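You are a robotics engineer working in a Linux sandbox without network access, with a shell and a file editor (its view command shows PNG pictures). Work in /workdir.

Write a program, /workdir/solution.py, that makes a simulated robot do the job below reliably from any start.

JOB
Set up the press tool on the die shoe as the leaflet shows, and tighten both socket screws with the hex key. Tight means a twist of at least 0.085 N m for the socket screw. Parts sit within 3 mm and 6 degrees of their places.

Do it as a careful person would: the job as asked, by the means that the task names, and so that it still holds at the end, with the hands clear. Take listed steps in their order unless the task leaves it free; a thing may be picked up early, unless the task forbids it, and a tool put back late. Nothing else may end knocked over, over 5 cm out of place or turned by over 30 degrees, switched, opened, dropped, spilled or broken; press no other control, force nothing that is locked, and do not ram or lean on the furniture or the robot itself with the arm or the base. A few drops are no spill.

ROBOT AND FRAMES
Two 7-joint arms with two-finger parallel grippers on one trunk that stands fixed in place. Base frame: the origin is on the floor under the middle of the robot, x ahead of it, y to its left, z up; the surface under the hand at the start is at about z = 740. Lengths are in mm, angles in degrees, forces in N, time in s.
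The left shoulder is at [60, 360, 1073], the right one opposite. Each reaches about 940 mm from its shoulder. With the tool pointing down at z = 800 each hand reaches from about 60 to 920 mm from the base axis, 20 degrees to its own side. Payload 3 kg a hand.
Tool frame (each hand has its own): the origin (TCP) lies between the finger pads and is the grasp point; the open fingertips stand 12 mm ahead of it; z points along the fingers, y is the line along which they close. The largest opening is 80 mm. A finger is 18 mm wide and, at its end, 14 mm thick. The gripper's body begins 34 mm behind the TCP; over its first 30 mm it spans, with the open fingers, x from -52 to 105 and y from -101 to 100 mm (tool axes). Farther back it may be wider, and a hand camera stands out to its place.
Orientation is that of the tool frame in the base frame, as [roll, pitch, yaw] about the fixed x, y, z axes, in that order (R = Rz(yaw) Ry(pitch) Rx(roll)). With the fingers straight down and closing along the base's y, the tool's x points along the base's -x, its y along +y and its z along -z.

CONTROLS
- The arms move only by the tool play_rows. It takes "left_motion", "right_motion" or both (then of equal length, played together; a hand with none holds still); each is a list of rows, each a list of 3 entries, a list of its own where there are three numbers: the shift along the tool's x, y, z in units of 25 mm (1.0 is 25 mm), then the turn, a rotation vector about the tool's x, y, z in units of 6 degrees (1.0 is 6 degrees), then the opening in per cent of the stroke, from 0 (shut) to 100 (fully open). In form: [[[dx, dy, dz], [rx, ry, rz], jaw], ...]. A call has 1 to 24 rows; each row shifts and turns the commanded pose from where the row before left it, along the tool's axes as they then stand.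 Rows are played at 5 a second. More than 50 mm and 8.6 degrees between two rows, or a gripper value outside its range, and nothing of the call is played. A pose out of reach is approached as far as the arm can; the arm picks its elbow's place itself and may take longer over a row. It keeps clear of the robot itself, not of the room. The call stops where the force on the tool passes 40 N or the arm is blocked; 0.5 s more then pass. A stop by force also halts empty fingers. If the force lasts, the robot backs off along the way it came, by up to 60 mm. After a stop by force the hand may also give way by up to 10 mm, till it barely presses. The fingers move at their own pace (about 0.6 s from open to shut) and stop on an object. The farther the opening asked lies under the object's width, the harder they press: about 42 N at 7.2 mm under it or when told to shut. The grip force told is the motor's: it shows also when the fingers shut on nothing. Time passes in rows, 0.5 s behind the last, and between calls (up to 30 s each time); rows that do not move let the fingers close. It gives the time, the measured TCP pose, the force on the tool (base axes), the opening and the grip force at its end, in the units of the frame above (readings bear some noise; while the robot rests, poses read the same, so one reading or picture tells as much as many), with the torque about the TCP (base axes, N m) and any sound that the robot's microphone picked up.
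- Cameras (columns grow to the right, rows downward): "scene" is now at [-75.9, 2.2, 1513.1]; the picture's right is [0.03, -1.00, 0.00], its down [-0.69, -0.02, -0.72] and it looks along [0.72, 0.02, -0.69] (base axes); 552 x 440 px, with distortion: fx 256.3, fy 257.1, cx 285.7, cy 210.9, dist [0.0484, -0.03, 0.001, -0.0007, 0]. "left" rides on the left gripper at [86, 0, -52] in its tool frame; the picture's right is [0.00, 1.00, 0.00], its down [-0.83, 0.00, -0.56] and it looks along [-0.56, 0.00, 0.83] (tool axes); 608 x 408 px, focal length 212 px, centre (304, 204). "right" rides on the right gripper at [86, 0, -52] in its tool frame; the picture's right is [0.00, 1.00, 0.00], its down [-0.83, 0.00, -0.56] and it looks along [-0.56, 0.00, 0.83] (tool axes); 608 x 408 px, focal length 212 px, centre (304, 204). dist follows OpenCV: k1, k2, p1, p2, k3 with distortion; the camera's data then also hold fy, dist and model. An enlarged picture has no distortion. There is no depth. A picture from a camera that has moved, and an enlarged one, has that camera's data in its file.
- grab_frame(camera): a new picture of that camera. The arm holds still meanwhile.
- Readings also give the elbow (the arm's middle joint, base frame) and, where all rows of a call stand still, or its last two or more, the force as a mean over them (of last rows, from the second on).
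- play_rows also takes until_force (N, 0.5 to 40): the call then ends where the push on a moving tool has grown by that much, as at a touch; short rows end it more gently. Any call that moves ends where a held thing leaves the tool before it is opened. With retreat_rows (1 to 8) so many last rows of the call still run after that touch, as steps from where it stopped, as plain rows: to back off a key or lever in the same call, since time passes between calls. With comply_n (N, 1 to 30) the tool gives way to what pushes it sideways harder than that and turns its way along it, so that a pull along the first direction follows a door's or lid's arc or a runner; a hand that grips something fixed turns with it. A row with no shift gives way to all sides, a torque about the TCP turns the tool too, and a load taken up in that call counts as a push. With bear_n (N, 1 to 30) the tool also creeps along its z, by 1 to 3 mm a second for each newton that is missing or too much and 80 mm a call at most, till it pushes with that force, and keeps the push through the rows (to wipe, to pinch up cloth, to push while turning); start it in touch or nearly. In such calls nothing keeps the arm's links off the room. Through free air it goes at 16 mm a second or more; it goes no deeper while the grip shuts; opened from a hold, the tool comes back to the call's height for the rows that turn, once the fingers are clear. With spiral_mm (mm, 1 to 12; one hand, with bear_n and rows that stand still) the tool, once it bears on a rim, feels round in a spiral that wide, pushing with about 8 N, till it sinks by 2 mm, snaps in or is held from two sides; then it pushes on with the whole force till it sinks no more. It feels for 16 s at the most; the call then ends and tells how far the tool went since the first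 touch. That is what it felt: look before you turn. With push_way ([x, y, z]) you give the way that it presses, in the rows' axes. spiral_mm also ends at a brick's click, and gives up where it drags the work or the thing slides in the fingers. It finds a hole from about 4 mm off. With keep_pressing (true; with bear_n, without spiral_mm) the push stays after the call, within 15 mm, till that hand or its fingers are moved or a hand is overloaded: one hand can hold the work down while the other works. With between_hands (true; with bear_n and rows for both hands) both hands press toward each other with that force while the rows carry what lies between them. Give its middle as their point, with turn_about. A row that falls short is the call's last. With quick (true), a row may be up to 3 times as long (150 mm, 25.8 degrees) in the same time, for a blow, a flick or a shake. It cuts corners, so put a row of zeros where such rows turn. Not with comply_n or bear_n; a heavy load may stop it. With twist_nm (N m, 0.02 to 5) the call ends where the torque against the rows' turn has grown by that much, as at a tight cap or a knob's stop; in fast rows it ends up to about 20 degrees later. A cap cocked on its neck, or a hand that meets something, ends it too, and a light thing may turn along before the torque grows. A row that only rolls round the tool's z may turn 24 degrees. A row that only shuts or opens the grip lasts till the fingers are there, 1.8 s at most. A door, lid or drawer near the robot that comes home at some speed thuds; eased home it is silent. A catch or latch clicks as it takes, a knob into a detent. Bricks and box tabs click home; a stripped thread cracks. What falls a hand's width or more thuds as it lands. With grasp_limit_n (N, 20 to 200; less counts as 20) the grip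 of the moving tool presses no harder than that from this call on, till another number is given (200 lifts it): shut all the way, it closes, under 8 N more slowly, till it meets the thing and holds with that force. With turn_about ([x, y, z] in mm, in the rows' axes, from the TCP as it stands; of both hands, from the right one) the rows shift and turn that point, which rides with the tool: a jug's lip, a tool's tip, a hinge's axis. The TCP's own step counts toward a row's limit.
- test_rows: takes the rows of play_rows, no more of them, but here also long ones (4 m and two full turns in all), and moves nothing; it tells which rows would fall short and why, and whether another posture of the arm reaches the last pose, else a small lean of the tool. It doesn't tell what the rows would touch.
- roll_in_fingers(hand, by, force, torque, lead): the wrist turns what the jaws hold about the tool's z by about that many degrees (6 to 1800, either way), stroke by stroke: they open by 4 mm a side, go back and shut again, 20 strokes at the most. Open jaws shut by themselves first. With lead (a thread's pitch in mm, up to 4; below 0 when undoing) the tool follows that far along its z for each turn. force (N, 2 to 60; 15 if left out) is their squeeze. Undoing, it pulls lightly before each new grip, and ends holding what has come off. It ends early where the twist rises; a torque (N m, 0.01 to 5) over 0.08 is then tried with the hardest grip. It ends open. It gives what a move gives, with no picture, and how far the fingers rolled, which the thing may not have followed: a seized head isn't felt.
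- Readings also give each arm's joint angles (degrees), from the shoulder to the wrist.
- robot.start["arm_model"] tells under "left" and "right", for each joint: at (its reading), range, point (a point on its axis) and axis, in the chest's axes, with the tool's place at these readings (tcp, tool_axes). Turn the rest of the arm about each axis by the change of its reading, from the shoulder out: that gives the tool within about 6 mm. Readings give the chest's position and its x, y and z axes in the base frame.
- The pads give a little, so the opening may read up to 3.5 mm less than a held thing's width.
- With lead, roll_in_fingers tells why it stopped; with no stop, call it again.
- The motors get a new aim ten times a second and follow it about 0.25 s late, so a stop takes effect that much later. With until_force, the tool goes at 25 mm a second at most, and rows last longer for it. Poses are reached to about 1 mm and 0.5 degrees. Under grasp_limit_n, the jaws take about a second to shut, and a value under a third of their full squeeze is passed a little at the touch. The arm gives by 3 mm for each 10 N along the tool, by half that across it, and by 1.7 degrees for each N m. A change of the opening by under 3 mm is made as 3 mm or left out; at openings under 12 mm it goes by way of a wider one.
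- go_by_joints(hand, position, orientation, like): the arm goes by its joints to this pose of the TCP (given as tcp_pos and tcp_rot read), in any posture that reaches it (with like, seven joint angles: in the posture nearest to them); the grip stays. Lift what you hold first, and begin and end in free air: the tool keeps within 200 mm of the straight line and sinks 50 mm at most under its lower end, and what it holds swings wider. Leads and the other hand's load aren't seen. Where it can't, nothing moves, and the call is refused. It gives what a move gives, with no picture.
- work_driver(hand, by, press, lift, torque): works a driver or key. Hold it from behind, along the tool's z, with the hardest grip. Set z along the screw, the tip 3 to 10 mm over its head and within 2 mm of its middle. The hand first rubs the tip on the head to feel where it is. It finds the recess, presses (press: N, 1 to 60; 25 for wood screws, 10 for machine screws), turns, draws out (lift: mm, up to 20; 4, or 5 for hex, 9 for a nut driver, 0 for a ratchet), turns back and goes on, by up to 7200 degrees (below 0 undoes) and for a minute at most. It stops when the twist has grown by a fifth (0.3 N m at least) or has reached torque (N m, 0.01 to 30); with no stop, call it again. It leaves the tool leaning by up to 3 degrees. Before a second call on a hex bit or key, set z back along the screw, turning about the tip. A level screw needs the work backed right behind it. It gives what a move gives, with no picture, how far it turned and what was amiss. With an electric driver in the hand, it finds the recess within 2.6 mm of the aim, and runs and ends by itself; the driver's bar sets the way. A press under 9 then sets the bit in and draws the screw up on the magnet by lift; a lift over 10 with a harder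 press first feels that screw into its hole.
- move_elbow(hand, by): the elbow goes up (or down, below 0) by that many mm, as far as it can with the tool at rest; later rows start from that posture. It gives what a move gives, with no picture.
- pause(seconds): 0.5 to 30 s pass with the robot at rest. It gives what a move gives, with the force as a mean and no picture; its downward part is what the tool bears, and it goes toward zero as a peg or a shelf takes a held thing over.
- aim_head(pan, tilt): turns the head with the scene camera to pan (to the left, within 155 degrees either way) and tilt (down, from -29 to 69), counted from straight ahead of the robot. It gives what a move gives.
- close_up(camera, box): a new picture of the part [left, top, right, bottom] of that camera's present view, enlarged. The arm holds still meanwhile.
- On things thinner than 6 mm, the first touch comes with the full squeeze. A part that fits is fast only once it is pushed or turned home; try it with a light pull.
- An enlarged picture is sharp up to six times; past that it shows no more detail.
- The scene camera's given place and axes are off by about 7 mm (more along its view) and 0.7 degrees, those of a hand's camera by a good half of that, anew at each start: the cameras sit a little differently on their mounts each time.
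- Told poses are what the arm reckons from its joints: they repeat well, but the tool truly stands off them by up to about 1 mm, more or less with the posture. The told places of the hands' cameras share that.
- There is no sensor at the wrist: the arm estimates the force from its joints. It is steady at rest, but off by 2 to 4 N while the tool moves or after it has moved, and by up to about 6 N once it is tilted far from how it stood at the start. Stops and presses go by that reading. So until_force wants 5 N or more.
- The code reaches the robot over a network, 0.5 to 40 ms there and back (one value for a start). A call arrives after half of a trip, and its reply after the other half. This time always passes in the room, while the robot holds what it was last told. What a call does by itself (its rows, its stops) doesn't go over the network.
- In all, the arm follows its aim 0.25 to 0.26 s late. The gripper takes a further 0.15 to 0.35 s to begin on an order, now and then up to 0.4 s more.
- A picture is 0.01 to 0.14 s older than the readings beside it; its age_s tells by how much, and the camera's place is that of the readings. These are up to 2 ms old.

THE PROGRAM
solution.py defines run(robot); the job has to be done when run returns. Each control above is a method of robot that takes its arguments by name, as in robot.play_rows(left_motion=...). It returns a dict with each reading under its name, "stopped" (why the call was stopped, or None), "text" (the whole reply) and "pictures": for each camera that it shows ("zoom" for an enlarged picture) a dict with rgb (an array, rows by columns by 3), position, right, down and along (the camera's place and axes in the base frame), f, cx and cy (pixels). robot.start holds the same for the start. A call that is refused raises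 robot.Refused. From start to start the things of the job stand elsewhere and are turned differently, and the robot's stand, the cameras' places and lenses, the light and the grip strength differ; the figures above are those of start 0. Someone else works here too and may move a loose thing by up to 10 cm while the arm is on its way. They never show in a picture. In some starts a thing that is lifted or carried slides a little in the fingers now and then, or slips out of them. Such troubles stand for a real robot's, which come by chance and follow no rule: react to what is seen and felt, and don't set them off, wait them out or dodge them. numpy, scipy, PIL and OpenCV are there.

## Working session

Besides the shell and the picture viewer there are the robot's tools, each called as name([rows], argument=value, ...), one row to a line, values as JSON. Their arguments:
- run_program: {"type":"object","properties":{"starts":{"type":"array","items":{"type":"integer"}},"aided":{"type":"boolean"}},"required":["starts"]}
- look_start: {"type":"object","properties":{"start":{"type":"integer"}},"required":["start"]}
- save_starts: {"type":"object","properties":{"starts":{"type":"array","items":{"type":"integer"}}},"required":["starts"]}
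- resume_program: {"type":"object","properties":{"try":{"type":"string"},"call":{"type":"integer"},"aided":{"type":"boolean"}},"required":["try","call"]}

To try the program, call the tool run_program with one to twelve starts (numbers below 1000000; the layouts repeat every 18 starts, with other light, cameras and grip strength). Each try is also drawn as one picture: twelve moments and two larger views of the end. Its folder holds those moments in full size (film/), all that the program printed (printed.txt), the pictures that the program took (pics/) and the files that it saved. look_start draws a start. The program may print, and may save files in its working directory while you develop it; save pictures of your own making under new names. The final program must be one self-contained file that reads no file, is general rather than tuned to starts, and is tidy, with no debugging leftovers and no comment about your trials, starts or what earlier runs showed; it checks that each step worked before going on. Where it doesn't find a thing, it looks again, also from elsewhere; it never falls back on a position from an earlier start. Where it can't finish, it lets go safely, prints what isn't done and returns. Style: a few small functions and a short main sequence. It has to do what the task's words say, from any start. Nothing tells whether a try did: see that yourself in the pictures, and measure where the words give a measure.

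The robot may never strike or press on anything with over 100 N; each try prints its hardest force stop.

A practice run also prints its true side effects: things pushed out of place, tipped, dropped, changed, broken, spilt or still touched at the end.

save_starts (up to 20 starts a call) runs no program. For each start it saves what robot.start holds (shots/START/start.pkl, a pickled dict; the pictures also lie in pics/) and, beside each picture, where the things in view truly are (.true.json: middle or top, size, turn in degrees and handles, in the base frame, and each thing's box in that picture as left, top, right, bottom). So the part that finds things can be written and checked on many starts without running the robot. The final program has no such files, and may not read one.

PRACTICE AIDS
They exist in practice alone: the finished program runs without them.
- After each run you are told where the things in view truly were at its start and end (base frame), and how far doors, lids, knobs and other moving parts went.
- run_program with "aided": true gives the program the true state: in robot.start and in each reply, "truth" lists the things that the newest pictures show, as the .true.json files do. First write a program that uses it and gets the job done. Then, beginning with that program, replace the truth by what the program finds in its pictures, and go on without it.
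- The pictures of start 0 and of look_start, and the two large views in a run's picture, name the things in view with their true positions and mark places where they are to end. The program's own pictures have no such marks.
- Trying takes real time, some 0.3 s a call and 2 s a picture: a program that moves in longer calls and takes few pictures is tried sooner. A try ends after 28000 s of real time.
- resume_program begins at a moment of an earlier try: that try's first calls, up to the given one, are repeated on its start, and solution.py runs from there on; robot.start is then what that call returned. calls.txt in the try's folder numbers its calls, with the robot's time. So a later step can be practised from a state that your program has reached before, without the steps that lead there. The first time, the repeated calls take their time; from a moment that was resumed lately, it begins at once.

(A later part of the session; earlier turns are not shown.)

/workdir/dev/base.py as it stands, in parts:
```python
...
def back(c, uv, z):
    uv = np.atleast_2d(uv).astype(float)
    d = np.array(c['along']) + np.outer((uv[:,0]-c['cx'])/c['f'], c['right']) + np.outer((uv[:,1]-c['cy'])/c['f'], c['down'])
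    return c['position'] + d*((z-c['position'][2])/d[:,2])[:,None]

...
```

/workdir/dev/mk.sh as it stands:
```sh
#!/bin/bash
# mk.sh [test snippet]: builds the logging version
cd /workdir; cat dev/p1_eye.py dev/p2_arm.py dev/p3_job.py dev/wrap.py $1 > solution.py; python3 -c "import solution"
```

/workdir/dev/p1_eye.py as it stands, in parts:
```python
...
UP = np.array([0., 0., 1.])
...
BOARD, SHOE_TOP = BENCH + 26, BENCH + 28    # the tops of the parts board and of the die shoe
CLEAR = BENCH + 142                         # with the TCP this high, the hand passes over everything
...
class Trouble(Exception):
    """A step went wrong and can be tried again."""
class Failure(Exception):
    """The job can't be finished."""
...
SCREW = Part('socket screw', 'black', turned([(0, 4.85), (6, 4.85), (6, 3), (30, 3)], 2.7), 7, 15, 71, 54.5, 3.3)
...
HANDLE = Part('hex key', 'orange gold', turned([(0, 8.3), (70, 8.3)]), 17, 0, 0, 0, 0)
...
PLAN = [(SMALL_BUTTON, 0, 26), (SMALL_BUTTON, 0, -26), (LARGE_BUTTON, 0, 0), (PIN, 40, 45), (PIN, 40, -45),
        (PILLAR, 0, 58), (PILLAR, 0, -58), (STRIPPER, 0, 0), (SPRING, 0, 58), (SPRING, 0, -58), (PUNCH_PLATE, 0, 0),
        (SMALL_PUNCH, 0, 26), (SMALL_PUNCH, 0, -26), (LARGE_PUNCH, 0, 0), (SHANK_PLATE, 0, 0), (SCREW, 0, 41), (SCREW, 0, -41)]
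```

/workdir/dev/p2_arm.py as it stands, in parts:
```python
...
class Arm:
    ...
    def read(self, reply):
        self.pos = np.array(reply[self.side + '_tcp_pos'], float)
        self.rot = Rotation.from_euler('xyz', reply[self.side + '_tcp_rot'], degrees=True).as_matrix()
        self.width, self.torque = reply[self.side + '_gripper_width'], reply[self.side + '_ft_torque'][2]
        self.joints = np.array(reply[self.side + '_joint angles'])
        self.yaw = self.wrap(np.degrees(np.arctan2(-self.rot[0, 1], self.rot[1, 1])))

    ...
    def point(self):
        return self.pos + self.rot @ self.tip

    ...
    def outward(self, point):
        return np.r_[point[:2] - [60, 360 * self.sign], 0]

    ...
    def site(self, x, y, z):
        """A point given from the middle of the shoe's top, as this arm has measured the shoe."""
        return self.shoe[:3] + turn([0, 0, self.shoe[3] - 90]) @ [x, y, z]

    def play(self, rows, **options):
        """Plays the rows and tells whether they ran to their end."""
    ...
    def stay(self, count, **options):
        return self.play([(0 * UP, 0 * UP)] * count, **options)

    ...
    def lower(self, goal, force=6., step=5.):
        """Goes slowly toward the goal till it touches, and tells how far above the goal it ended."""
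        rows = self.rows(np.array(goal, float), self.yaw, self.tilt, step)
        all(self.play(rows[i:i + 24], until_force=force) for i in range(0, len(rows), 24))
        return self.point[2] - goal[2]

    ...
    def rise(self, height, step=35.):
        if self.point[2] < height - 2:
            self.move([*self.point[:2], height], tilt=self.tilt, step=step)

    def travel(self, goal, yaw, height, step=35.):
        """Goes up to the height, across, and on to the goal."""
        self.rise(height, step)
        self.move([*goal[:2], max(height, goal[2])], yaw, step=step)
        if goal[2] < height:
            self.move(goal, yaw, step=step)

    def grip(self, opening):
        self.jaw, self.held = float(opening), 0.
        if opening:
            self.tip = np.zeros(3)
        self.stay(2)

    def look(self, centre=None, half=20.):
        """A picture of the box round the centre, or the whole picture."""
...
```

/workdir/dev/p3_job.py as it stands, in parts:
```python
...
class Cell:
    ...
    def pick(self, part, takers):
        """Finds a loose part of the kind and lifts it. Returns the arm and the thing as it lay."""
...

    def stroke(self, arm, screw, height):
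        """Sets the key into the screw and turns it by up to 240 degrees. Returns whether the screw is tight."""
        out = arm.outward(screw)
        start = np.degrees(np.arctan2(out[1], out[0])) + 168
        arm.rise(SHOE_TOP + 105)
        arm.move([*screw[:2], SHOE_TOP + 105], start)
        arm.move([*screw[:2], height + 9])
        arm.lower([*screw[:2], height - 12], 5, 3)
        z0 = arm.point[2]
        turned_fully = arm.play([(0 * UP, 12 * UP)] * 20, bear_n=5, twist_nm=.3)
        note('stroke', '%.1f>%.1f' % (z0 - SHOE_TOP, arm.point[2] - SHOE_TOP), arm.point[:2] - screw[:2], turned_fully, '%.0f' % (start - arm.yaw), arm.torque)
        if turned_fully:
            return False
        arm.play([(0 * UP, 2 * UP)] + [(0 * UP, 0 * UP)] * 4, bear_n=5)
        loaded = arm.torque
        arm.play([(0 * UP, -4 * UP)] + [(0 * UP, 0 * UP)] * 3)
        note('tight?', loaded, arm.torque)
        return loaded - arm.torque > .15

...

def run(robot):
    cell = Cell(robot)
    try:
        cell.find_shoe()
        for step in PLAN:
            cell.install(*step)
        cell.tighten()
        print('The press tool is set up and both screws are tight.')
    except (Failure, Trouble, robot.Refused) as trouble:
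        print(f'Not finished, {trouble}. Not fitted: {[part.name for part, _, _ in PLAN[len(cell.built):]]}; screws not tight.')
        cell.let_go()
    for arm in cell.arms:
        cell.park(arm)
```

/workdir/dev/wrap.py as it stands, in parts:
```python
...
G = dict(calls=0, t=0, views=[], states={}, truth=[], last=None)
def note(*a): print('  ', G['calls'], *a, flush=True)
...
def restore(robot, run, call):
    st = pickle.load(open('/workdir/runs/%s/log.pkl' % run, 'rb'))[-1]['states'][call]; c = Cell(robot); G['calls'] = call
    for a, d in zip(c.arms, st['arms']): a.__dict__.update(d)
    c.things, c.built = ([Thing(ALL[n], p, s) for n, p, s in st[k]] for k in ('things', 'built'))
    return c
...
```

```bash
cd /workdir
python3 - <<'E'
s = open('dev/p3_job.py').read()
a, b = s.index('    def stroke('), s.index('def run(robot)')
s = s[:a] + '''    def draw_out(self, arm, height):
        """Lifts the key out of a socket. It binds while it is twisted, so it is eased back into its play first."""
        for spin in -5, -3, 7, -10:
            arm.play([(0 * UP, spin / 2 * UP)] * 2 + [(0 * UP, 0 * UP)])
            if arm.lower([*arm.point[:2], height], 6, 3) > -2:
                return
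            note('binds', arm.point, arm.torque)
        raise Trouble('the key sticks in the screw')

    def stroke(self, arm, screw, height):
        """Sets the key into the screw and turns it by up to 240 degrees. Returns the tip's height and the turn left over."""
        out = arm.outward(screw)
        start = np.degrees(np.arctan2(out[1], out[0])) + 168
        over = height + 9 if np.linalg.norm(arm.point[:2] - screw[:2]) < 5 else SHOE_TOP + 105
        arm.travel(np.r_[screw[:2], height + 9], start, over)
        arm.lower([*screw[:2], height - 12], 5, 3)
        z0 = arm.point[2]
        stopped = not arm.play([(0 * UP, 12 * UP)] * 20, bear_n=5, twist_nm=.3)
        note('stroke', '%.1f>%.1f' % (z0 - SHOE_TOP, arm.point[2] - SHOE_TOP), arm.point[:2] - screw[:2], stopped, '%.0f' % (start - arm.yaw), arm.torque, arm.width)
        height = arm.point[2]
        self.draw_out(arm, height + 11)
        return height, stopped

    def tighten(self):
        """Runs both screws down by turns, so that the shank plate stays level, and puts the key back."""
        arm, thing = self.pick(HANDLE, [self.right])
        home, yaw = thing.pose[:3] - 94 * UP, arm.yaw
        arm.tip = np.array([0, 0, arm.pos[2] - 8 - home[2]])
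        screws = [arm.site(x, y, 0) for part, x, y in PLAN if part is SCREW]
        heights, stops, i = [SHOE_TOP + 82.] * 2, [0, 0], 1
        for _ in range(50):
            heights[i], stopped = self.stroke(arm, screws[i], heights[i])
            stops[i] = (stops[i] + 1) * stopped
            if min(stops) >= 2:
                break
            if stops[1 - i] < stops[i] or heights[i] < heights[1 - i] - 1.2 and not stops[1 - i]:
                i = 1 - i
            elif stops[i] == stops[1 - i] == 1:
                i = 1 - i
        arm.travel(home + 35 * UP, yaw, SHOE_TOP + 105)
        note('key back', arm.lower(home, step=4))
        arm.grip(34)
        arm.rise(CLEAR + 60)
        if min(stops) < 2:
            raise Failure('the screws did not get tight')


''' + s[b:]
open('dev/p3_job.py', 'w').write(s)
E
dev/mk.sh
```

```text
(no output)
```

run_program(starts=[2,3,4,5,6,7], aided=true)

```text
start 2: the program ran to its end; ended at 175 s after 94 calls; force stops 0; side effects: none; picture: runs/028_start2/film.png
truly, at the start (base frame, mm): large die button middle [597.0, -157.0, 778.0], turned -66.0 degrees; large punch middle [661.0, -258.0, 771.0], turned -90.0 degrees; small die button middle [702.0, -276.0, 778.0], turned -172.0 degrees; small punch middle [661.0, -148.0, 771.0], turned -90.0 degrees; small die button middle [589.0, -236.0, 778.0], turned 174.0 degrees; small punch middle [661.0, -203.0, 771.0], turned -90.0 degrees; guide pillar middle [817.0, -203.0, 800.0], turned -90.0 degrees; gauge pin middle [583.0, -313.0, 764.0], turned -90.0 degrees; die spring middle [697.0, -157.0, 781.0], turned -97.0 degrees; guide pillar middle [817.0, -258.0, 800.0], turned -90.0 degrees; gauge pin middle [661.0, -313.0, 764.0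], turned -90.0 degrees; die spring middle [702.0, -229.0, 781.0], turned 21.0 degrees; stripper plate middle [703.0, 260.0, 764.0], turned -90.0 degrees; punch plate middle [618.0, 260.0, 767.0], turned -90.0 degrees; shank plate middle [788.0, 260.0, 778.0], turned -90.0 degrees; socket screw middle [739.0, -258.0, 766.0], turned -90.0 degrees
truly, at the end (base frame, mm): large die button middle [597.0, -157.0, 778.0], turned -66.0 degrees; large punch middle [661.0, -258.0, 771.0], turned -90.0 degrees; small die button middle [739.0, 47.0, 773.0], turned 159.0 degrees; small punch middle [661.0, -148.0, 771.0], turned -90.0 degrees; small die button middle [589.0, -236.0, 778.0], turned 174.0 degrees; small punch middle [661.0, -203.0, 771.0], turned -90.0 degrees; guide pillar middle [817.0, -203.0, 800.0], turned -90.0 degrees; gauge pin middle [583.0, -313.0, 764.0], turned -90.0 degrees; die spring middle [697.0, -157.0, 781.0], turned -97.0 degrees; guide pillar middle [817.0, -258.0, 800.0], turned -90.0 degrees; gauge pin middle [661.0, -313.0, 764.0], turned -90.0 degrees; die spring middle [702.0, -229.0, 781.0], turned 21.0 degrees; stripper plate middle [703.0, 260.0, 764.0], turned -90.0 degrees; punch plate middle [618.0, 260.0, 767.0], turned -90.0 degrees; shank plate middle [788.0, 260.0, 778.0], turned -90.0 degrees; socket screw middle [739.0, -258.0, 766.0], turned -90.0 degrees
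Not finished, the small die button does not go home. Not fitted: ['small die button', 'small die button', 'large die button', 'gauge pin', 'gauge pin', 'guide pillar', 'guide pillar', 'stripper plate', 'die spring', 'die spring', 'punch plate', 'small punch', 'small punch', 'large punch', 'shank plate', 'socket screw', 'socket screw']; screws not tight.
END 94 174.8

start 3: the program ran to its end; ended at 265 s after 143 calls; force stops 0; side effects: none; picture: runs/028_start3/film.png
truly, at the start (base frame, mm): large die button middle [622.0, -315.0, 778.0], turned -25.0 degrees; large punch middle [661.0, -308.0, 771.0], turned -90.0 degrees; small die button middle [728.0, -195.0, 778.0], turned -3.0 degrees; small punch middle [661.0, -198.0, 771.0], turned -90.0 degrees; small die button middle [767.0, -230.0, 778.0], turned -115.0 degrees; small punch middle [661.0, -253.0, 771.0], turned -90.0 degrees; guide pillar middle [817.0, -253.0, 800.0], turned -90.0 degrees; gauge pin middle [583.0, -363.0, 764.0], turned -90.0 degrees; die spring middle [706.0, -268.0, 781.0], turned 18.0 degrees; guide pillar middle [817.0, -308.0, 800.0], turned -90.0 degrees; gauge pin middle [661.0, -363.0, 764.0], turned -90.0 degrees; die spring middle [778.0, -290.0, 781.0], turned -177.0 degrees; stripper plate middle [703.0, 210.0, 764.0], turned -90.0 degrees; punch plate middle [618.0, 210.0, 767.0], turned -90.0 degrees; shank plate middle [788.0, 210.0, 778.0], turned -90.0 degrees; socket screw middle [739.0, -308.0, 766.0], turned -90.0 degrees
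truly, at the end (base frame, mm): large die button middle [622.0, -315.0, 778.0], turned -25.0 degrees; large punch middle [661.0, -308.0, 771.0], turned -90.0 degrees; small die button middle [738.0, -4.0, 766.0], turned -4.0 degrees; small punch middle [661.0, -198.0, 771.0], turned -90.0 degrees; small die button middle [738.0, -56.0, 771.0], turned 158.0 degrees; small punch middle [661.0, -253.0, 771.0], turned -90.0 degrees; guide pillar middle [817.0, -253.0, 800.0], turned -90.0 degrees; gauge pin middle [583.0, -363.0, 764.0], turned -90.0 degrees; die spring middle [706.0, -268.0, 781.0], turned 18.0 degrees; guide pillar middle [817.0, -308.0, 800.0], turned -90.0 degrees; gauge pin middle [661.0, -363.0, 764.0], turned -90.0 degrees; die spring middle [778.0, -290.0, 781.0], turned -177.0 degrees; stripper plate middle [703.0, 210.0, 764.0], turned -90.0 degrees; punch plate middle [618.0, 210.0, 767.0], turned -90.0 degrees; shank plate middle [788.0, 210.0, 778.0], turned -90.0 degrees; socket screw middle [739.0, -308.0, 766.0], turned -90.0 degrees
Not finished, the small die button does not go home. Not fitted: ['small die button', 'large die button', 'gauge pin', 'gauge pin', 'guide pillar', 'guide pillar', 'stripper plate', 'die spring', 'die spring', 'punch plate', 'small punch', 'small punch', 'large punch', 'shank plate', 'socket screw', 'socket screw']; screws not tight.
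END 143 264.7

start 4: the program ran to its end; ended at 1354 s after 759 calls; force stops 1, the hardest at 40 N; side effects: none; picture: runs/028_start4/film.png
truly, at the start (base frame, mm): large die button middle [443.0, -333.0, 778.0], turned -13.0 degrees; large punch middle [511.0, -358.0, 771.0], turned -90.0 degrees; small die button middle [584.0, -241.0, 778.0], turned 180.0 degrees; small punch middle [511.0, -248.0, 771.0], turned -90.0 degrees; small die button middle [550.0, -386.0, 778.0], turned -50.0 degrees; small punch middle [511.0, -303.0, 771.0], turned -90.0 degrees; guide pillar middle [667.0, -303.0, 800.0], turned -90.0 degrees; gauge pin middle [433.0, -413.0, 764.0], turned -90.0 degrees; die spring middle [630.0, -267.0, 781.0], turned 94.0 degrees; guide pillar middle [667.0, -358.0, 800.0], turned -90.0 degrees; gauge pin middle [511.0, -413.0, 764.0], turned -90.0 degrees; die spring middle [621.0, -361.0, 781.0], turned 95.0 degrees; stripper plate middle [553.0, 160.0, 764.0], turned -90.0 degrees; punch plate middle [468.0, 160.0, 767.0], turned -90.0 degrees; shank plate middle [638.0, 160.0, 778.0], turned -90.0 degrees; socket screw middle [589.0, -358.0, 766.0], turned -90.0 degrees
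truly, at the end (base frame, mm): large die button middle [588.0, -80.0, 766.0], turned -13.0 degrees; large punch middle [588.0, -80.0, 806.0], turned -93.0 degrees; small die button middle [588.0, -54.0, 766.0], turned -179.0 degrees; small punch middle [587.0, -106.0, 806.0], turned -95.0 degrees; small die button middle [588.0, -106.0, 766.0], turned -60.0 degrees; small punch middle [589.0, -54.0, 806.0], turned -93.0 degrees; guide pillar middle [587.0, -138.0, 800.0], turned -80.0 degrees; gauge pin middle [628.0, -125.0, 773.0], turned -90.0 degrees; die spring middle [587.0, -138.0, 798.0], turned 89.0 degrees; guide pillar middle [589.0, -22.0, 800.0], turned -84.0 degrees; gauge pin middle [628.0, -35.0, 773.0], turned -90.0 degrees; die spring middle [589.0, -22.0, 798.0], turned 97.0 degrees; stripper plate middle [588.0, -80.0, 780.0], turned -91.0 degrees; punch plate middle [588.0, -80.0, 818.0], turned -92.0 degrees; shank plate middle [588.0, -80.0, 848.0], turned -92.0 degrees; socket screw middle [587.0, -121.0, 830.0], turned -78.0 degrees
The press tool is set up and both screws are tight.
END 759 1354.3

start 5: the program ran to its end; ended at 1292 s after 735 calls; force stops 0; side effects: none; picture: runs/028_start5/film.png
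truly, at the start (base frame, mm): large die button middle [716.0, -261.0, 778.0], turned 93.0 degrees; large punch middle [611.0, -308.0, 771.0], turned -90.0 degrees; small die button middle [646.0, -355.0, 778.0], turned 31.0 degrees; small punch middle [611.0, -198.0, 771.0], turned -90.0 degrees; small die button middle [565.0, -236.0, 778.0], turned 45.0 degrees; small punch middle [611.0, -253.0, 771.0], turned -90.0 degrees; guide pillar middle [767.0, -253.0, 800.0], turned -90.0 degrees; gauge pin middle [533.0, -363.0, 764.0], turned -90.0 degrees; die spring middle [755.0, -209.0, 781.0], turned -129.0 degrees; guide pillar middle [767.0, -308.0, 800.0], turned -90.0 degrees; gauge pin middle [611.0, -363.0, 764.0], turned -90.0 degrees; die spring middle [663.0, -207.0, 781.0], turned 84.0 degrees; stripper plate middle [653.0, 210.0, 764.0], turned -90.0 degrees; punch plate middle [568.0, 210.0, 767.0], turned -90.0 degrees; shank plate middle [738.0, 210.0, 778.0], turned -90.0 degrees; socket screw middle [689.0, -308.0, 766.0], turned -90.0 degrees
truly, at the end (base frame, mm): large die button middle [688.0, -30.0, 766.0], turned 21.0 degrees; large punch middle [688.0, -30.0, 806.0], turned -91.0 degrees; small die button middle [688.0, -4.0, 766.0], turned 8.0 degrees; small punch middle [688.0, -56.0, 806.0], turned -88.0 degrees; small die button middle [688.0, -56.0, 766.0], turned 30.0 degrees; small punch middle [688.0, -4.0, 806.0], turned -91.0 degrees; gauge pin middle [728.0, -75.0, 773.0], turned -90.0 degrees; die spring middle [687.0, -88.0, 798.0], turned -129.0 degrees; guide pillar middle [689.0, 28.0, 800.0], turned -90.0 degrees; gauge pin middle [728.0, 15.0, 773.0], turned -91.0 degrees; die spring middle [688.0, 28.0, 798.0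], turned 88.0 degrees; stripper plate middle [688.0, -30.0, 781.0], turned -90.0 degrees; punch plate middle [688.0, -30.0, 818.0], turned -91.0 degrees; shank plate middle [687.0, -30.0, 848.0], turned -91.0 degrees; socket screw middle [688.0, -71.0, 830.0], turned -140.0 degrees; socket screw middle [689.0, 11.0, 830.0], turned 139.0 degrees
The press tool is set up and both screws are tight.
END 735 1292.4

start 6: the program ran to its end; ended at 177 s after 96 calls; force stops 0; side effects: none; picture: runs/028_start6/film.png
truly, at the start (base frame, mm): large die button middle [589.0, -265.0, 778.0], turned -166.0 degrees; large punch middle [661.0, -258.0, 771.0], turned -90.0 degrees; small die button middle [782.0, -163.0, 778.0], turned -42.0 degrees; small punch middle [661.0, -148.0, 771.0], turned -90.0 degrees; small die button middle [620.0, -214.0, 778.0], turned -34.0 degrees; small punch middle [661.0, -203.0, 771.0], turned -90.0 degrees; guide pillar middle [817.0, -203.0, 800.0], turned -90.0 degrees; gauge pin middle [583.0, -313.0, 764.0], turned -90.0 degrees; die spring middle [731.0, -222.0, 781.0], turned 96.0 degrees; guide pillar middle [817.0, -258.0, 800.0], turned -90.0 degrees; gauge pin middle [661.0, -313.0, 764.0], turned -90.0 degrees; die spring middle [587.0, -157.0, 781.0], turned -75.0 degrees; stripper plate middle [703.0, 260.0, 764.0], turned -90.0 degrees; punch plate middle [618.0, 260.0, 767.0], turned -90.0 degrees; shank plate middle [788.0, 260.0, 778.0], turned -90.0 degrees; socket screw middle [739.0, -258.0, 766.0], turned -90.0 degrees
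truly, at the end (base frame, mm): large die button middle [589.0, -265.0, 778.0], turned -166.0 degrees; large punch middle [661.0, -258.0, 771.0], turned -90.0 degrees; small die button middle [782.0, -163.0, 778.0], turned -42.0 degrees; small punch middle [661.0, -148.0, 771.0], turned -90.0 degrees; small die button middle [738.0, 46.0, 770.0], turned -14.0 degrees; small punch middle [661.0, -203.0, 771.0], turned -90.0 degrees; guide pillar middle [817.0, -203.0, 800.0], turned -90.0 degrees; gauge pin middle [583.0, -313.0, 764.0], turned -90.0 degrees; die spring middle [731.0, -222.0, 781.0], turned 96.0 degrees; guide pillar middle [817.0, -258.0, 800.0], turned -90.0 degrees; gauge pin middle [661.0, -313.0, 764.0], turned -90.0 degrees; die spring middle [587.0, -157.0, 781.0], turned -75.0 degrees; stripper plate middle [703.0, 260.0, 764.0], turned -90.0 degrees; punch plate middle [618.0, 260.0, 767.0], turned -90.0 degrees; shank plate middle [788.0, 260.0, 778.0], turned -90.0 degrees; socket screw middle [739.0, -258.0, 766.0], turned -90.0 degrees
Not finished, the small die button does not go home. Not fitted: ['small die button', 'small die button', 'large die button', 'gauge pin', 'gauge pin', 'guide pillar', 'guide pillar', 'stripper plate', 'die spring', 'die spring', 'punch plate', 'small punch', 'small punch', 'large punch', 'shank plate', 'socket screw', 'socket screw']; screws not tight.
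END 96 176.8

start 7: the program ran to its end; ended at 230 s after 129 calls; force stops 0; side effects: none; picture: runs/028_start7/film.png
truly, at the start (base frame, mm): large die button middle [768.0, -167.0, 778.0], turned -31.0 degrees; large punch middle [661.0, -258.0, 771.0], turned -90.0 degrees; small die button middle [699.0, -180.0, 778.0], turned -143.0 degrees; small punch middle [661.0, -148.0, 771.0], turned -90.0 degrees; small die button middle [587.0, -152.0, 778.0], turned -57.0 degrees; small punch middle [661.0, -203.0, 771.0], turned -90.0 degrees; guide pillar middle [817.0, -203.0, 800.0], turned -90.0 degrees; gauge pin middle [583.0, -313.0, 764.0], turned -90.0 degrees; die spring middle [775.0, -269.0, 781.0], turned 18.0 degrees; guide pillar middle [817.0, -258.0, 800.0], turned -90.0 degrees; gauge pin middle [661.0, -313.0, 764.0], turned -90.0 degrees; die spring middle [845.0, -131.0, 781.0], turned -32.0 degrees; stripper plate middle [703.0, 260.0, 764.0], turned -90.0 degrees; punch plate middle [618.0, 260.0, 767.0], turned -90.0 degrees; shank plate middle [788.0, 260.0, 778.0], turned -90.0 degrees; socket screw middle [739.0, -258.0, 766.0], turned -90.0 degrees
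truly, at the end (base frame, mm): large die button middle [768.0, -167.0, 778.0], turned -31.0 degrees; large punch middle [661.0, -258.0, 771.0], turned -90.0 degrees; small die button middle [738.0, -6.0, 771.0], turned -143.0 degrees; small punch middle [661.0, -148.0, 771.0], turned -90.0 degrees; small die button middle [738.0, 46.0, 766.0], turned -57.0 degrees; small punch middle [661.0, -203.0, 771.0], turned -90.0 degrees; guide pillar middle [817.0, -203.0, 800.0], turned -90.0 degrees; gauge pin middle [583.0, -313.0, 764.0], turned -90.0 degrees; die spring middle [775.0, -269.0, 781.0], turned 18.0 degrees; guide pillar middle [817.0, -258.0, 800.0], turned -90.0 degrees; gauge pin middle [661.0, -313.0, 764.0], turned -90.0 degrees; die spring middle [845.0, -131.0, 781.0], turned -32.0 degrees; stripper plate middle [703.0, 260.0, 764.0], turned -90.0 degrees; punch plate middle [618.0, 260.0, 767.0], turned -90.0 degrees; shank plate middle [788.0, 260.0, 778.0], turned -90.0 degrees; socket screw middle [739.0, -258.0, 766.0], turned -90.0 degrees
Not finished, the small die button does not go home. Not fitted: ['small die button', 'large die button', 'gauge pin', 'gauge pin', 'guide pillar', 'guide pillar', 'stripper plate', 'die spring', 'die spring', 'punch plate', 'small punch', 'small punch', 'large punch', 'shank plate', 'socket screw', 'socket screw']; screws not tight.
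END 129 230.0
```

```bash
cd /workdir; for s in 2 3 6 7; do echo "--- $s"; grep -v ' q ' runs/028_start$s/log.txt | cut -c1-170 | grep -v 'inspect\|survey\|grasp'; done
```

```text
--- 2
   3 shoe [739.29  18.35 768.    90.     0.  ] 0.4222374601737081
   15 cal left [  2.15   1.15  -2.41   0.51  -0.16  -0.05 737.75  20.54 768.    89.73] 0.08380450790143343
   30 cal right [ -5.66   5.12   4.16   0.45  -0.33  -0.03 737.95  20.22 768.    90.07] 0.12010364006750582
== 30 t 50.0 ('small die button', 0, 26)
   54 TRUE in hand small die button [ 0.3  0.7 16.2] 0 w 16.0
   56 TRUE in hand small die button [ 0.5  0.4 16.2] 0 w 16.0
   56 slide 0.19 -0.25 0.48 0.48
   56 hole [ 0.3  -0.17 -0.18] 0.78
   58 aim [ 0.08 -0.5   3.03]
   59 in [ 0.03  0.35 -3.87] 10.9
   60 bear [ 0.13  0.4  -5.27] 9.5
   67 placed [0.63 0.25 8.52 0.   0.  ] 0.58
   70 press [ 1.76  0.42 -1.42]
   77 placed [2.03 0.73 7.44 0.   0.  ] 0.33
   80 press [-0.45 -0.26 -0.54]
   86 placed [1.94 0.6  7.22 0.   0.  ] 0.32
   89 press [ 0.14 -0.02 -0.52]
Not finished, the small die button does not go home. Not fitted: ['small die button', 'small die button', 'large die button', 'gauge pin', 'gauge pin', 'guide pillar', 'g
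END 94 174.8
--- 3
   3 shoe [737.65 -30.56 768.    89.99   0.  ] 0.4247429277643811
   17 cal left [  2.79   2.41   0.54  -0.3   -0.04  -0.08 738.07 -29.68 768.    90.02] 0.07758888807063183
   31 cal right [ -4.56  -1.03   4.62   0.04   0.17  -0.16 737.57 -29.77 768.    90.05] 0.08376608897513618
== 31 t 53.7 ('small die button', 0, 26)
   54 TRUE in hand small die button [-0.4 -0.  16.6] 0 w 15.7
   56 TRUE in hand small die button [ 0.7  0.1 16. ] 0 w 15.7
   56 slide 0.07 -0.5 0.46 0.46
   56 hole [ 0.07  0.09 -0.06] 0.75
   58 aim [-0.22  0.18  3.05]
   59 in [ 0.18  0.93 -3.75] 11.2
   60 bear [ 0.08  0.73 -5.75] 9.2
   67 placed [-0.51  0.06  9.74  0.    0.  ] 0.64
   70 press [ 0.46  0.41 -9.93]
   76 placed [-0.36  0.23  1.19  0.    0.  ] 0.51
== 76 t 135.6 ('small die button', 0, -26)
   91 TRUE in hand small die button [-1.2 -0.3 16.9] 0 w 15.7
   93 TRUE in hand small die button [ 0.1 -0.1 16.8] 0 w 15.7
   93 slide -0.12 -0.25 0.46 0.46
   93 hole [ 0.02  0.26 -0.08] 0.81
   95 aim [-0.16  0.26  2.86]
   96 in [ 0.24 -0.14 -0.54] 14.4
   101 TRUE in hand small die button [-0.6 -0.3 17.3] 2 w 15.7
   103 TRUE in hand small die button [-0.5 -0.2 17.7] 2 w 15.7
   103 slide -0.24 0.25 0.30 0.30
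   103 hole [-0.02  0.25  0.18] 0.73
   105 aim [-0.12 -0.93  3.2 ]
   106 in [ 0.08 -0.63 -1.  ] 14.2
   108 STOP stopped in row 4 (right hand): it sank and bears again, or is held from two sides; the commanded pose is now the measured one ['stopped in row 4 (right hand):
   108 spiral [-0.07 -0.93 -5.9 ]
   110 bear [ 0.18 -0.83 -6.2 ] 9.0
   117 placed [ 0.74 -0.53  7.31  0.    0.  ] 0.62
   120 press [ 1.57  0.6  -2.71]
   126 placed [1.32 0.54 5.09 0.   0.  ] 0.39
   129 press [ 0.89  0.33 -0.48]
   135 placed [0.88 0.38 5.53 0.   0.  ] 0.39
   138 press [ 0.32 -0.32 -1.43]
Not finished, the small die button does not go home. Not fitted: ['small die button', 'large die button', 'gauge pin', 'gauge pin', 'guide pillar', 'guide pillar', 'strip
END 143 264.7
--- 6
   3 shoe [744.72  21.28 768.    89.68   0.  ] 0.5629379016727043
   17 cal left [ -0.73   1.8    0.61  -0.7   -0.06  -0.54 738.25  20.65 768.    90.49] 0.033574480104037595
   31 cal right [  6.64   0.9   -3.2    0.22  -0.12  -0.03 738.32  20.99 768.    89.99] 0.044538297073434395
== 31 t 51.9 ('small die button', 0, 26)
   54 TRUE in hand small die button [ 0.3 -0.1 17. ] 1 w 15.8
   56 TRUE in hand small die button [ 0.2  0.2 17.2] 1 w 15.8
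   56 slide 0.18 -0.25 0.50 0.50
   56 hole [-0.1  -0.03 -0.12] 0.61
   58 aim [0.63 0.04 2.81]
   59 in [ 0.03  0.09 -3.79] 11.1
   60 bear [ 0.33  0.09 -5.69] 9.2
   67 placed [0.16 0.28 9.05 0.   0.  ] 0.56
   70 press [ 0.92  0.33 -3.65]
   77 placed [1.52 0.22 4.53 0.   0.  ] 0.41
   80 press [-0.54 -0.12  0.27]
   86 placed [0.95 0.16 4.9  0.   0.  ] 0.38
   89 press [-0.07  0.95 -0.6 ]
Not finished, the small die button does not go home. Not fitted: ['small die button', 'small die button', 'large die button', 'gauge pin', 'gauge pin', 'guide pillar', 'g
END 96 176.8
--- 7
   3 shoe [735.7   21.39 768.    89.81   0.  ] 0.4468563655235248
   16 cal left [ -3.2    1.03   7.99  -0.13  -0.04  -0.32 738.78  20.5  768.    90.22] 0.08147062424692188
   30 cal right [ -2.24  -2.69   2.67  -0.36   0.32   0.11 738.11  20.33 768.    90.07] 0.10631031010838292
== 30 t 49.6 ('small die button', 0, 26)
   53 TRUE in hand small die button [ 0.1 -0.  16.7] 0 w 16.0
   55 TRUE in hand small die button [-0.3 -0.4 16.6] 0 w 16.0
   55 slide -0.25 0.75 0.47 0.47
   55 hole [-0.22 -0.07 -0.43] 0.56
   57 aim [-0.26 -0.3   2.59]
   58 in [ 0.14  0.2  -2.71] 11.9
   60 bear [ 0.34 -0.   -4.51] 10.1
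   67 placed [0.03 0.1  8.69 0.   0.  ] 0.60
   70 press [-0.01  0.58 -8.49]
   76 placed [0.35 0.31 0.96 0.   0.  ] 0.57
== 76 t 131.9 ('small die button', 0, -26)
   89 TRUE in hand small die button [-0.4 -0.4 17.5] 0 w 15.6
   91 TRUE in hand small die button [-0.6 -0.2 18.1] 1 w 15.6
   91 slide 0.02 0.5 0.40 0.40
   91 hole [-0.06 -0.1  -0.24] 0.80
   93 aim [ 0.32 -0.63  2.97]
   94 in [ 0.27 -0.12 -2.93] 11.8
   96 bear [ 0.07 -0.07 -4.53] 10.2
   103 placed [0.37 0.16 8.91 0.   0.  ] 0.64
   106 press [ 1.08  0.71 -3.11]
   112 placed [1.12 0.38 6.32 0.   0.  ] 0.36
   115 press [ 0.53 -0.01 -1.02]
   121 placed [1.5  0.32 5.34 0.   0.  ] 0.39
   124 press [-0.44 -0.25 -0.54]
Not finished, the small die button does not go home. Not fitted: ['small die button', 'large die button', 'gauge pin', 'gauge pin', 'guide pillar', 'guide pillar', 'strip
END 129 230.0
```

```bash
cd /workdir; for s in 4 5; do echo "--- $s"; grep -v ' q ' runs/028_start$s/log.txt | cut -c1-120 | grep -v 'inspect\|grasp\|TRUE\|slide\|hole\|aim'; done
```

```text
--- 4
   3 shoe [585.2  -77.85 768.    89.92   0.  ] 0.5233589044496334
   16 cal left [  1.86  -2.76  -3.51   0.21   0.    -0.09 588.02 -79.65 768.    90.11] 0.06788500618781353
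   29 cal right [ -1.47  -2.88  -0.9   -0.15   0.11  -0.1  587.64 -80.01 768.    90.02] 0.08266039082119446
== 29 t 50.3 ('small die button', 0, 26)
   40 survey [ 549.71 -315.02  791.  ] [([583.0, -241.0, 778.0, 0.0, 90.0], 0.53), ([550.0, -386.0, 778.0, 0.0, 90.0], 0
   58 in [ 0.53  0.38 -6.52] 8.7
   59 bear [ 0.44  0.52 -8.52] 6.7
   66 placed [ 0.62 -0.45  5.82  0.    0.  ] 0.62
   69 STOP stopped in row 4 (right hand): the force on the tool passed its limit at 40 N (the readings are from after th
   69 press [ 0.26  0.96 -6.22]
   76 placed [-0.23  0.03  0.7   0.    0.  ] 0.65
== 76 t 131.0 ('small die button', 0, -26)
   94 in [ 0.5  -0.46 -4.91] 10.1
   95 bear [ 0.35 -0.56 -7.71] 7.3
   102 placed [-0.27 -0.15  7.15  0.    0.  ] 0.64
   105 press [-0.07 -0.74 -7.55]
   111 placed [-0.1   0.03  0.31  0.    0.  ] 0.54
== 111 t 188.0 ('large die button', 0, 0)
   129 in [ 0.01  0.03 -0.77] 14.2
   131 bear [ 0.11 -0.17 -6.07] 8.9
   138 placed [-0.73 -0.32  8.42  0.    0.  ] 0.66
   141 press [ 0.5  -0.27 -8.72]
   147 placed [ 0.25 -0.07  0.31  0.    0.  ] 0.60
== 147 t 245.3 ('gauge pin', 40, 45)
   166 in [  0.09   0.2  -13.83] 1.2
   172 placed [-0.67 -0.19  0.79  0.    0.  ] 0.58
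== 172 t 281.3 ('gauge pin', 40, -45)
   191 in [ -0.03  -0.34 -14.59] 0.6
   197 placed [-0.1  -0.08  0.2   0.    0.  ] 0.56
== 197 t 317.2 ('guide pillar', 0, 58)
   214 in [ -0.3   -0.04 -22.61] 1.3
   220 placed [-0.56 -0.11  0.9   0.    0.  ] 0.45
== 220 t 350.8 ('guide pillar', 0, -58)
   237 in [  0.07   0.37 -23.04] 1.2
   243 placed [-0.54 -0.19  0.56  0.    0.  ] 0.49
== 243 t 383.3 ('stripper plate', 0, 0)
   253 survey [549.56 159.98 791.  ] [([553.0, 160.0, 765.0, 270.0, 0.0], 0.65)] 11
   267 in [  0.32   0.19 -75.26] 2.7
   268 bear [  0.25   0.23 -75.48] 2.5
   275 placed [-0.25 -0.25  0.24 -0.11 -0.45] 0.53
== 275 t 454.1 ('die spring', 0, 58)
   294 in [  0.69  -0.28 -64.53] -0.5
   300 placed [-0.36 -0.18 -0.32  0.    0.  ] 0.41
== 300 t 490.8 ('die spring', 0, -58)
   316 in [ -0.2    0.11 -63.96] 0.0
   322 placed [-0.33  0.25 -0.39  0.    0.  ] 0.40
== 322 t 521.6 ('punch plate', 0, 0)
   340 in [ -0.32  -0.96 -41.74] 0.9
   346 placed [-0.26 -0.98 -0.19  0.42 -0.16] 0.57
== 346 t 557.6 ('small punch', 0, 26)
   368 in [-0.77  0.24 -1.97] 41.8
   376 in [-0.31 -0.76 -1.25] 42.4
   377 STOP stopped in row 4 (right hand): it sank and bears again, or is held from two sides; the commanded pose is now
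   377 spiral [  0.4    0.53 -43.75]
   384 placed [-0.43 -1.59 -0.44  0.    0.  ] 0.71
== 384 t 619.5 ('small punch', 0, -26)
   402 in [  0.58   0.08 -43.31] 0.3
   408 placed [ 0.02 -1.07 -0.76  0.    0.  ] 0.68
== 408 t 655.0 ('large punch', 0, 0)
   427 in [  0.29   0.36 -43.1 ] 0.6
   433 placed [-0.18 -1.23 -0.9   0.    0.  ] 0.71
== 433 t 691.2 ('shank plate', 0, 0)
   451 in [ -0.22  -0.1  -22.72] 0.9
   457 placed [ 0.04  0.35 -0.51  0.3  -0.13] 0.43
== 457 t 727.1 ('socket screw', 0, 41)
   460 unwind [ 62.4 -11.7 -73.8 128.4 -13.9  55.6 -48. ]
   462 unwound [ -9.1  -4.7  -4.4 126.9  -0.4  57.5 -58.1]
   480 in [ -0.59  -0.13 -16.43] 1.0
   486 placed [-0.6  -0.58 -1.64  0.    0.  ] 0.53
== 486 t 773.1 ('socket screw', 0, -41)
   494 survey [ 549.71 -315.02  791.  ] [([589.0, -358.0, 766.0, 0.0, 90.0], 0.46)] 2
   512 in [  0.64   0.66 -16.91] 0.7
   518 placed [-0.78  0.01 -1.55  0.    0.  ] 0.53
== 518 t 823.7 ()
   533 stroke 76.7>76.0 [ 0.14 -0.73] False 240 -0.12 15.9
   541 stroke 79.3>76.3 [-0.23 -0.8 ] False 241 -0.06 15.9
   543 binds [587.46 -38.92 852.19] -0.27
   549 stroke 80.0>79.9 [0.67 0.78] False 240 0.07 15.9
   551 binds [588.44 -38.96 855.79] -0.06
   557 stroke 78.6>75.6 [-0.52 -0.06] False 240 0.09 15.9
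   559 binds [587.86 -39.42 852.5 ] -0.09
   565 stroke 78.7>74.9 [-0.12 -0.26] False 240 0.13 15.9
   567 binds [588.18 -38.72 851.29] -0.19
   573 stroke 77.3>76.8 [-0.13 -0.09] False 240 -0.03 15.9
   575 binds [587.4  -38.42 852.49] -0.23
   581 stroke 76.7>73.7 [0.12 0.04] False 240 -0.11 15.9
   583 binds [587.12 -39.34 850.49] -0.13
   591 stroke 76.1>75.5 [ 0.04 -0.33] False 240 -0.08 15.9
   593 binds [ 587.24 -121.09  852.29] -0.08
   599 stroke 77.7>77.3 [ 0.02 -0.11] False 240 0.08 15.9
   601 binds [ 587.26 -121.51  853.79] -0.03
   607 stroke 77.2>74.1 [ 0.28 -0.21] False 240 -0.19 15.9
   609 binds [ 588.31 -121.64  850.69] -0.15
   615 stroke 76.3>75.8 [0.43 0.06] False 240 0.01 15.9
   621 stroke 75.8>73.0 [ 0.2  -0.12] False 240 -0.12 15.9
   623 binds [ 587.03 -121.47  849.6 ] 0.04
   629 stroke 73.0>72.2 [-0.19 -0.68] False 240 -0.07 15.9
   631 binds [ 587.43 -120.55  849.09] -0.16
   639 stroke 76.0>73.3 [-0.45 -0.74] False 240 -0.13 15.9
   641 binds [587.46 -39.56 849.19] -0.14
   647 stroke 75.4>74.8 [ 0.22 -0.74] False 240 -0.09 15.9
   649 binds [588.24 -39.12 850.99] -0.23
   655 stroke 74.6>71.3 [-0.15 -0.15] False 240 -0.15 15.9
   657 binds [587.42 -39.3  846.99] -0.19
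   663 stroke 73.5>73.1 [ 0.25 -0.05] False 240 -0.02 15.9
   665 binds [587.72 -39.48 848.99] -0.35
   671 stroke 73.2>70.3 [ 0.25 -0.28] False 240 0.03 15.9
   673 binds [587.96 -38.26 847.09] -0.21
   681 stroke 73.2>70.8 [ 0.1  -0.32] False 240 -0.13 15.9
   683 binds [ 587.93 -121.12  847.79] -0.12
   689 stroke 73.1>70.6 [ 0.02 -0.3 ] False 240 -0.1 15.9
   691 binds [ 587.13 -121.62  847.39] -0.16
   697 stroke 72.6>69.9 [ 0.16 -0.31] False 240 0.05 15.9
   703 stroke 69.8>69.8 [-0.05  0.11] True 71 0.08 15.9
   710 stroke 73.8>69.7 [ 1.31 -0.26] True 187 -0.09 15.9
   718 stroke 73.4>72.1 [-0.57 -0.52] False 240 0.01 15.9
   724 stroke 71.7>69.8 [-0.97  0.34] True 18 -0.01 15.9
   731 stroke 73.4>69.6 [ 1.17 -0.13] True 76 0.0 15.9
   738 stroke 73.3>73.3 [0.27 0.18] False 240 -0.02 15.9
   744 stroke 72.0>69.6 [-0.64 -0.02] True 28 -0.02 15.9
   749 stroke 72.0>69.5 [-0.67  0.14] True 35 -0.03 15.9
   756 key back 19.200149578089167
The press tool is set up and both screws are tight.
END 759 1354.3
--- 5
   3 shoe [688.83 -34.91 768.    90.04   0.  ] 0.5421017268516498
   17 cal left [ -0.93   1.27   3.72   0.11   0.25   0.13 688.6  -28.74 768.    90.15] 0.03388626156937546
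   30 cal right [  2.06   1.54   0.32  -0.35   0.15  -0.11 688.31 -31.07 768.    89.75] 0.06571562939544469
== 30 t 50.6 ('small die button', 0, 26)
   40 survey [ 649.28 -265.9   791.  ] [([645.0, -355.0, 779.0, 0.0, 90.0], 0.51), ([565.0, -236.0, 779.0, 0.0, 90.0], 0
   59 in [ 0.1  -0.64 -0.19] 14.4
   61 bear [ 0.05  0.26 -6.79] 7.8
   68 placed [0.48 0.74 6.28 0.   0.  ] 0.48
   71 press [ 1.89  0.83 -6.38]
   78 placed [ 0.08 -0.22  0.42  0.    0.  ] 0.62
== 78 t 135.1 ('small die button', 0, -26)
   97 in [-0.05 -0.52 -0.6 ] 13.8
   99 bear [ 0.15  0.97 -6.7 ] 7.7
   106 placed [-0.23  1.37  9.14  0.    0.  ] 0.38
   109 press [ 1.23  0.2  -9.24]
   115 placed [ 0.06 -0.02  0.67  0.    0.  ] 0.65
== 115 t 196.3 ('large die button', 0, 0)
   135 in [ 0.11 -0.24 -0.66] 13.9
   137 bear [-0.19  0.45 -6.86] 7.7
   144 placed [-0.35  0.17  6.81  0.    0.  ] 0.44
   147 press [ 1.54  0.6  -7.11]
   154 placed [ 0.26 -0.1   0.31  0.    0.  ] 0.68
== 154 t 260.8 ('gauge pin', 40, 45)
   172 in [  0.14   0.03 -14.2 ] 0.3
   178 placed [0.55 0.13 0.26 0.   0.  ] 0.60
== 178 t 295.7 ('gauge pin', 40, -45)
   196 in [ -0.14  -0.08 -13.45] 1.2
   202 placed [ 0.03 -0.18  0.47  0.    0.  ] 0.60
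== 202 t 330.9 ('guide pillar', 0, 58)
   220 in [  0.4   -0.27 -23.22] 0.9
   226 placed [ 0.13 -0.24  0.01  0.    0.  ] 0.53
== 226 t 365.2 ('guide pillar', 0, -58)
   243 in [  0.03  -0.18 -24.3 ] 0.2
   249 placed [-0.57 -0.22  1.16  0.    0.  ] 0.54
== 249 t 397.6 ('stripper plate', 0, 0)
   260 survey [651.37 209.09 791.  ] [([653.0, 211.0, 765.0, 270.0, 0.0], 0.71)] 11
   274 in [  0.23   0.14 -77.13] 0.9
   280 placed [ 0.28  0.8   0.08 -0.08 -0.18] 0.48
== 280 t 463.6 ('die spring', 0, 58)
   299 in [ -0.17   0.13 -63.67] 0.3
   305 placed [ 0.15  0.   -0.75  0.    0.  ] 0.41
== 305 t 500.2 ('die spring', 0, -58)
   321 in [  0.51  -0.55 -64.02] -0.0
   327 placed [ 0.47 -0.15  0.2   0.    0.  ] 0.43
== 327 t 530.8 ('punch plate', 0, 0)
   344 in [ -0.09   0.03 -42.58] 0.0
   350 placed [ 0.23  0.81 -0.11 -0.04 -0.08] 0.55
== 350 t 566.9 ('small punch', 0, 26)
   371 in [-0.35  0.62 -0.62] 42.6
   379 in [  0.57   0.22 -42.81] 0.6
   386 placed [ 0.77  0.87 -0.54  0.    0.  ] 0.74
== 386 t 619.8 ('small punch', 0, -26)
   404 in [ -0.29   0.15 -42.87] 0.4
   410 placed [-0.09  1.2  -0.03  0.    0.  ] 0.71
== 410 t 654.8 ('large punch', 0, 0)
   428 in [  0.21   0.04 -42.96] 1.0
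   434 placed [ 0.75  1.37 -0.74  0.    0.  ] 0.64
== 434 t 690.2 ('shank plate', 0, 0)
   451 in [  0.01  -0.24 -22.81] 0.8
   457 placed [ 0.63  0.22 -0.32 -0.18 -0.21] 0.44
== 457 t 725.4 ('socket screw', 0, 41)
   478 in [0.68 1.21 0.55] 18.0
   486 in [  0.21  -0.23 -18.09] -0.4
   492 placed [ 0.37  1.04 -1.7   0.    0.  ] 0.50
== 492 t 779.4 ('socket screw', 0, -41)
   510 in [  0.31   1.03 -17.86] -0.4
   516 placed [ 0.63  0.65 -1.66  0.    0.  ] 0.51
== 516 t 813.9 ()
   530 stroke 79.9>76.9 [0.93 0.38] False 240 -0.06 16.0
   532 binds [688.37 -73.02 851.34] -0.14
   540 stroke 79.2>79.1 [0.87 0.31] False 240 0.05 16.0
   542 binds [688.47   9.23 852.63] -0.02
   548 stroke 80.2>78.6 [0.57 0.85] False 240 -0.13 16.0
   550 binds [689.24  10.46 855.63] 0.01
   556 stroke 77.5>75.0 [0.26 0.69] False 240 0.09 16.0
   558 binds [689.04   9.62 849.14] -0.03
   566 stroke 75.8>75.2 [0.52 0.7 ] False 240 0.04 16.0
   568 binds [687.82 -72.19 850.34] 0.05
   574 stroke 78.8>74.4 [0.5  0.67] False 240 0.03 16.0
   576 binds [688.39 -72.23 849.83] 0.01
   582 stroke 74.2>73.7 [0.8  0.52] False 240 -0.03 16.0
   584 binds [688.16 -71.35 848.13] -0.02
   592 stroke 76.4>76.1 [0.53 0.52] False 240 -0.03 16.0
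   594 binds [687.79  10.5  849.93] -0.06
   600 stroke 77.2>73.2 [0.76 0.38] False 240 0.09 16.0
   602 binds [688.97  10.57 847.63] -0.1
   608 stroke 72.8>72.3 [0.69 0.48] False 240 0.11 16.0
   610 binds [688.1    9.38 845.64] -0.06
   618 stroke 76.8>72.8 [0.72 0.4 ] False 240 -0.03 16.0
   620 binds [688.35 -72.44 849.83] -0.13
   626 stroke 72.5>71.8 [0.76 0.19] False 240 -0.14 16.0
   628 binds [687.61 -71.98 846.23] -0.1
   634 stroke 75.3>73.7 [ 0.77 -0.09] False 240 0.08 16.0
   636 binds [688.02 -71.86 848.23] -0.02
   642 stroke 75.0>70.4 [0.42 0.2 ] False 240 -0.13 16.0
   644 binds [687.91 -72.75 844.44] -0.09
   652 stroke 73.6>73.5 [1.05 0.19] False 240 0.0 16.0
   654 binds [688.29  10.13 849.84] 0.06
   660 stroke 72.7>72.5 [1.25 0.45] False 240 -0.02 16.0
   662 binds [688.33   9.99 848.93] 0.0
   668 stroke 71.8>71.7 [0.6  0.25] False 240 -0.03 16.0
   670 binds [688.12   8.89 845.34] -0.05
   676 stroke 71.2>70.7 [ 0.75 -0.81] False 240 0.0 16.0
   678 binds [687.52   9.19 844.24] 0.07
   684 stroke 70.6>67.9 [1.21 0.05] True 118 -0.1 16.0
   686 binds [689.78  10.42 837.34] -0.14
   688 binds [688.77  10.27 836.93] 0.03
   695 stroke 68.9>68.8 [ 1.42 -0.67] False 240 0.03 16.0
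   697 binds [687.63 -72.46 841.63] -0.01
   703 stroke 70.5>68.0 [ 0.87 -0.69] False 240 0.07 16.0
   705 binds [687.7  -72.25 842.24] 0.0
   711 stroke 69.7>68.9 [0.37 0.57] True 90 0.09 16.0
   718 stroke 67.4>66.9 [0.81 0.27] True 8 0.19 16.2
   725 stroke 69.3>66.0 [0.67 0.07] True 36 -0.01 16.0
   732 key back 14.20014814532351
The press tool is set up and both screws are tight.
END 735 1292.4
```

```bash
cd /workdir
cat > dev/t11.py <<'E'
def job(robot):
    c = restore(robot, '028_start2', 30); arm = c.right
    arm.read(robot.start); arm.jaw = 0.; arm.held = arm.width; arm.tip = np.array([0, 0, 28.5])
    def show(tag): print(tag, arm.point - arm.site(0, 26, 0), 'F', G['last']['right_contact_force'], G['last']['right_ft_torque'], 'w', arm.width, G['last']['stopped'] and G['last']['stopped'][30:70])
    def true():
        arm.look(arm.site(0, 26, 0), 25); t = min(G['truth'], key=lambda t: np.linalg.norm(t['centre'] - arm.site(0, 26, 0))); print('   true', t['centre'], t['tilt'])
    show('start'); true()
    for f in 8, 12, 16, 20, 24, 28:
        arm.stay(8, bear_n=f, comply_n=2); show('bear %d' % f); true()
E
dev/mk.sh dev/t11.py
```

```text
(no output)
```

resume_program(try="028_start2", call=59, aided=true)

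```text
start 2: the program ran to its end; ended at 104 s after 0 calls; force stops 0; side effects: pt die l is still touched; picture: runs/029_start2/film.png
truly, at the start (base frame, mm): large die button middle [597.0, -157.0, 778.0], turned -66.0 degrees; large punch middle [661.0, -258.0, 771.0], turned -90.0 degrees; small die button middle [702.0, -276.0, 778.0], turned -172.0 degrees; small punch middle [661.0, -148.0, 771.0], turned -90.0 degrees; small die button middle [589.0, -236.0, 778.0], turned 174.0 degrees; small punch middle [661.0, -203.0, 771.0], turned -90.0 degrees; guide pillar middle [817.0, -203.0, 800.0], turned -90.0 degrees; gauge pin middle [583.0, -313.0, 764.0], turned -90.0 degrees; die spring middle [697.0, -157.0, 781.0], turned -97.0 degrees; guide pillar middle [817.0, -258.0, 800.0], turned -90.0 degrees; gauge pin middle [661.0, -313.0, 764.0], turned -90.0 degrees; die spring middle [702.0, -229.0, 781.0], turned 21.0 degrees; stripper plate middle [703.0, 260.0, 764.0], turned -90.0 degrees; punch plate middle [618.0, 260.0, 767.0], turned -90.0 degrees; shank plate middle [788.0, 260.0, 778.0], turned -90.0 degrees; socket screw middle [739.0, -258.0, 766.0], turned -90.0 degrees
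truly, at the end (base frame, mm): large die button middle [597.0, -157.0, 778.0], turned -66.0 degrees; large punch middle [661.0, -258.0, 771.0], turned -90.0 degrees; small die button middle [738.0, 46.0, 776.0], turned 159.0 degrees; small punch middle [661.0, -148.0, 771.0], turned -90.0 degrees; small die button middle [589.0, -236.0, 778.0], turned 174.0 degrees; small punch middle [661.0, -203.0, 771.0], turned -90.0 degrees; guide pillar middle [817.0, -203.0, 800.0], turned -90.0 degrees; gauge pin middle [583.0, -313.0, 764.0], turned -90.0 degrees; die spring middle [697.0, -157.0, 781.0], turned -97.0 degrees; guide pillar middle [817.0, -258.0, 800.0], turned -90.0 degrees; gauge pin middle [661.0, -313.0, 764.0], turned -90.0 degrees; die spring middle [702.0, -229.0, 781.0], turned 21.0 degrees; stripper plate middle [703.0, 260.0, 764.0], turned -90.0 degrees; punch plate middle [618.0, 260.0, 767.0], turned -90.0 degrees; shank plate middle [788.0, 260.0, 778.0], turned -90.0 degrees; socket screw middle [739.0, -258.0, 766.0], turned -90.0 degrees
Traceback (most recent call last):
TypeError: 'NoneType' object is not subscriptable
END 30 0
```

```bash
cd /workdir; cat runs/029_start2/log.txt | cut -c1-170
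```

```text
Traceback (most recent call last):
  File "solution.py", line 867, in run
    try: job(Spy(robot))
         ~~~^^^^^^^^^^^^
  File "solution.py", line 877, in job
    show('start'); true()
    ~~~~^^^^^^^^^
  File "solution.py", line 874, in show
    def show(tag): print(tag, arm.point - arm.site(0, 26, 0), 'F', G['last']['right_contact_force'], G['last']['right_ft_torque'], 'w', arm.width, G['last']['stopped'] an
                                                                   ~~~~~~~~~^^^^^^^^^^^^^^^^^^^^^^^
TypeError: 'NoneType' object is not subscriptable
END 30 0
```

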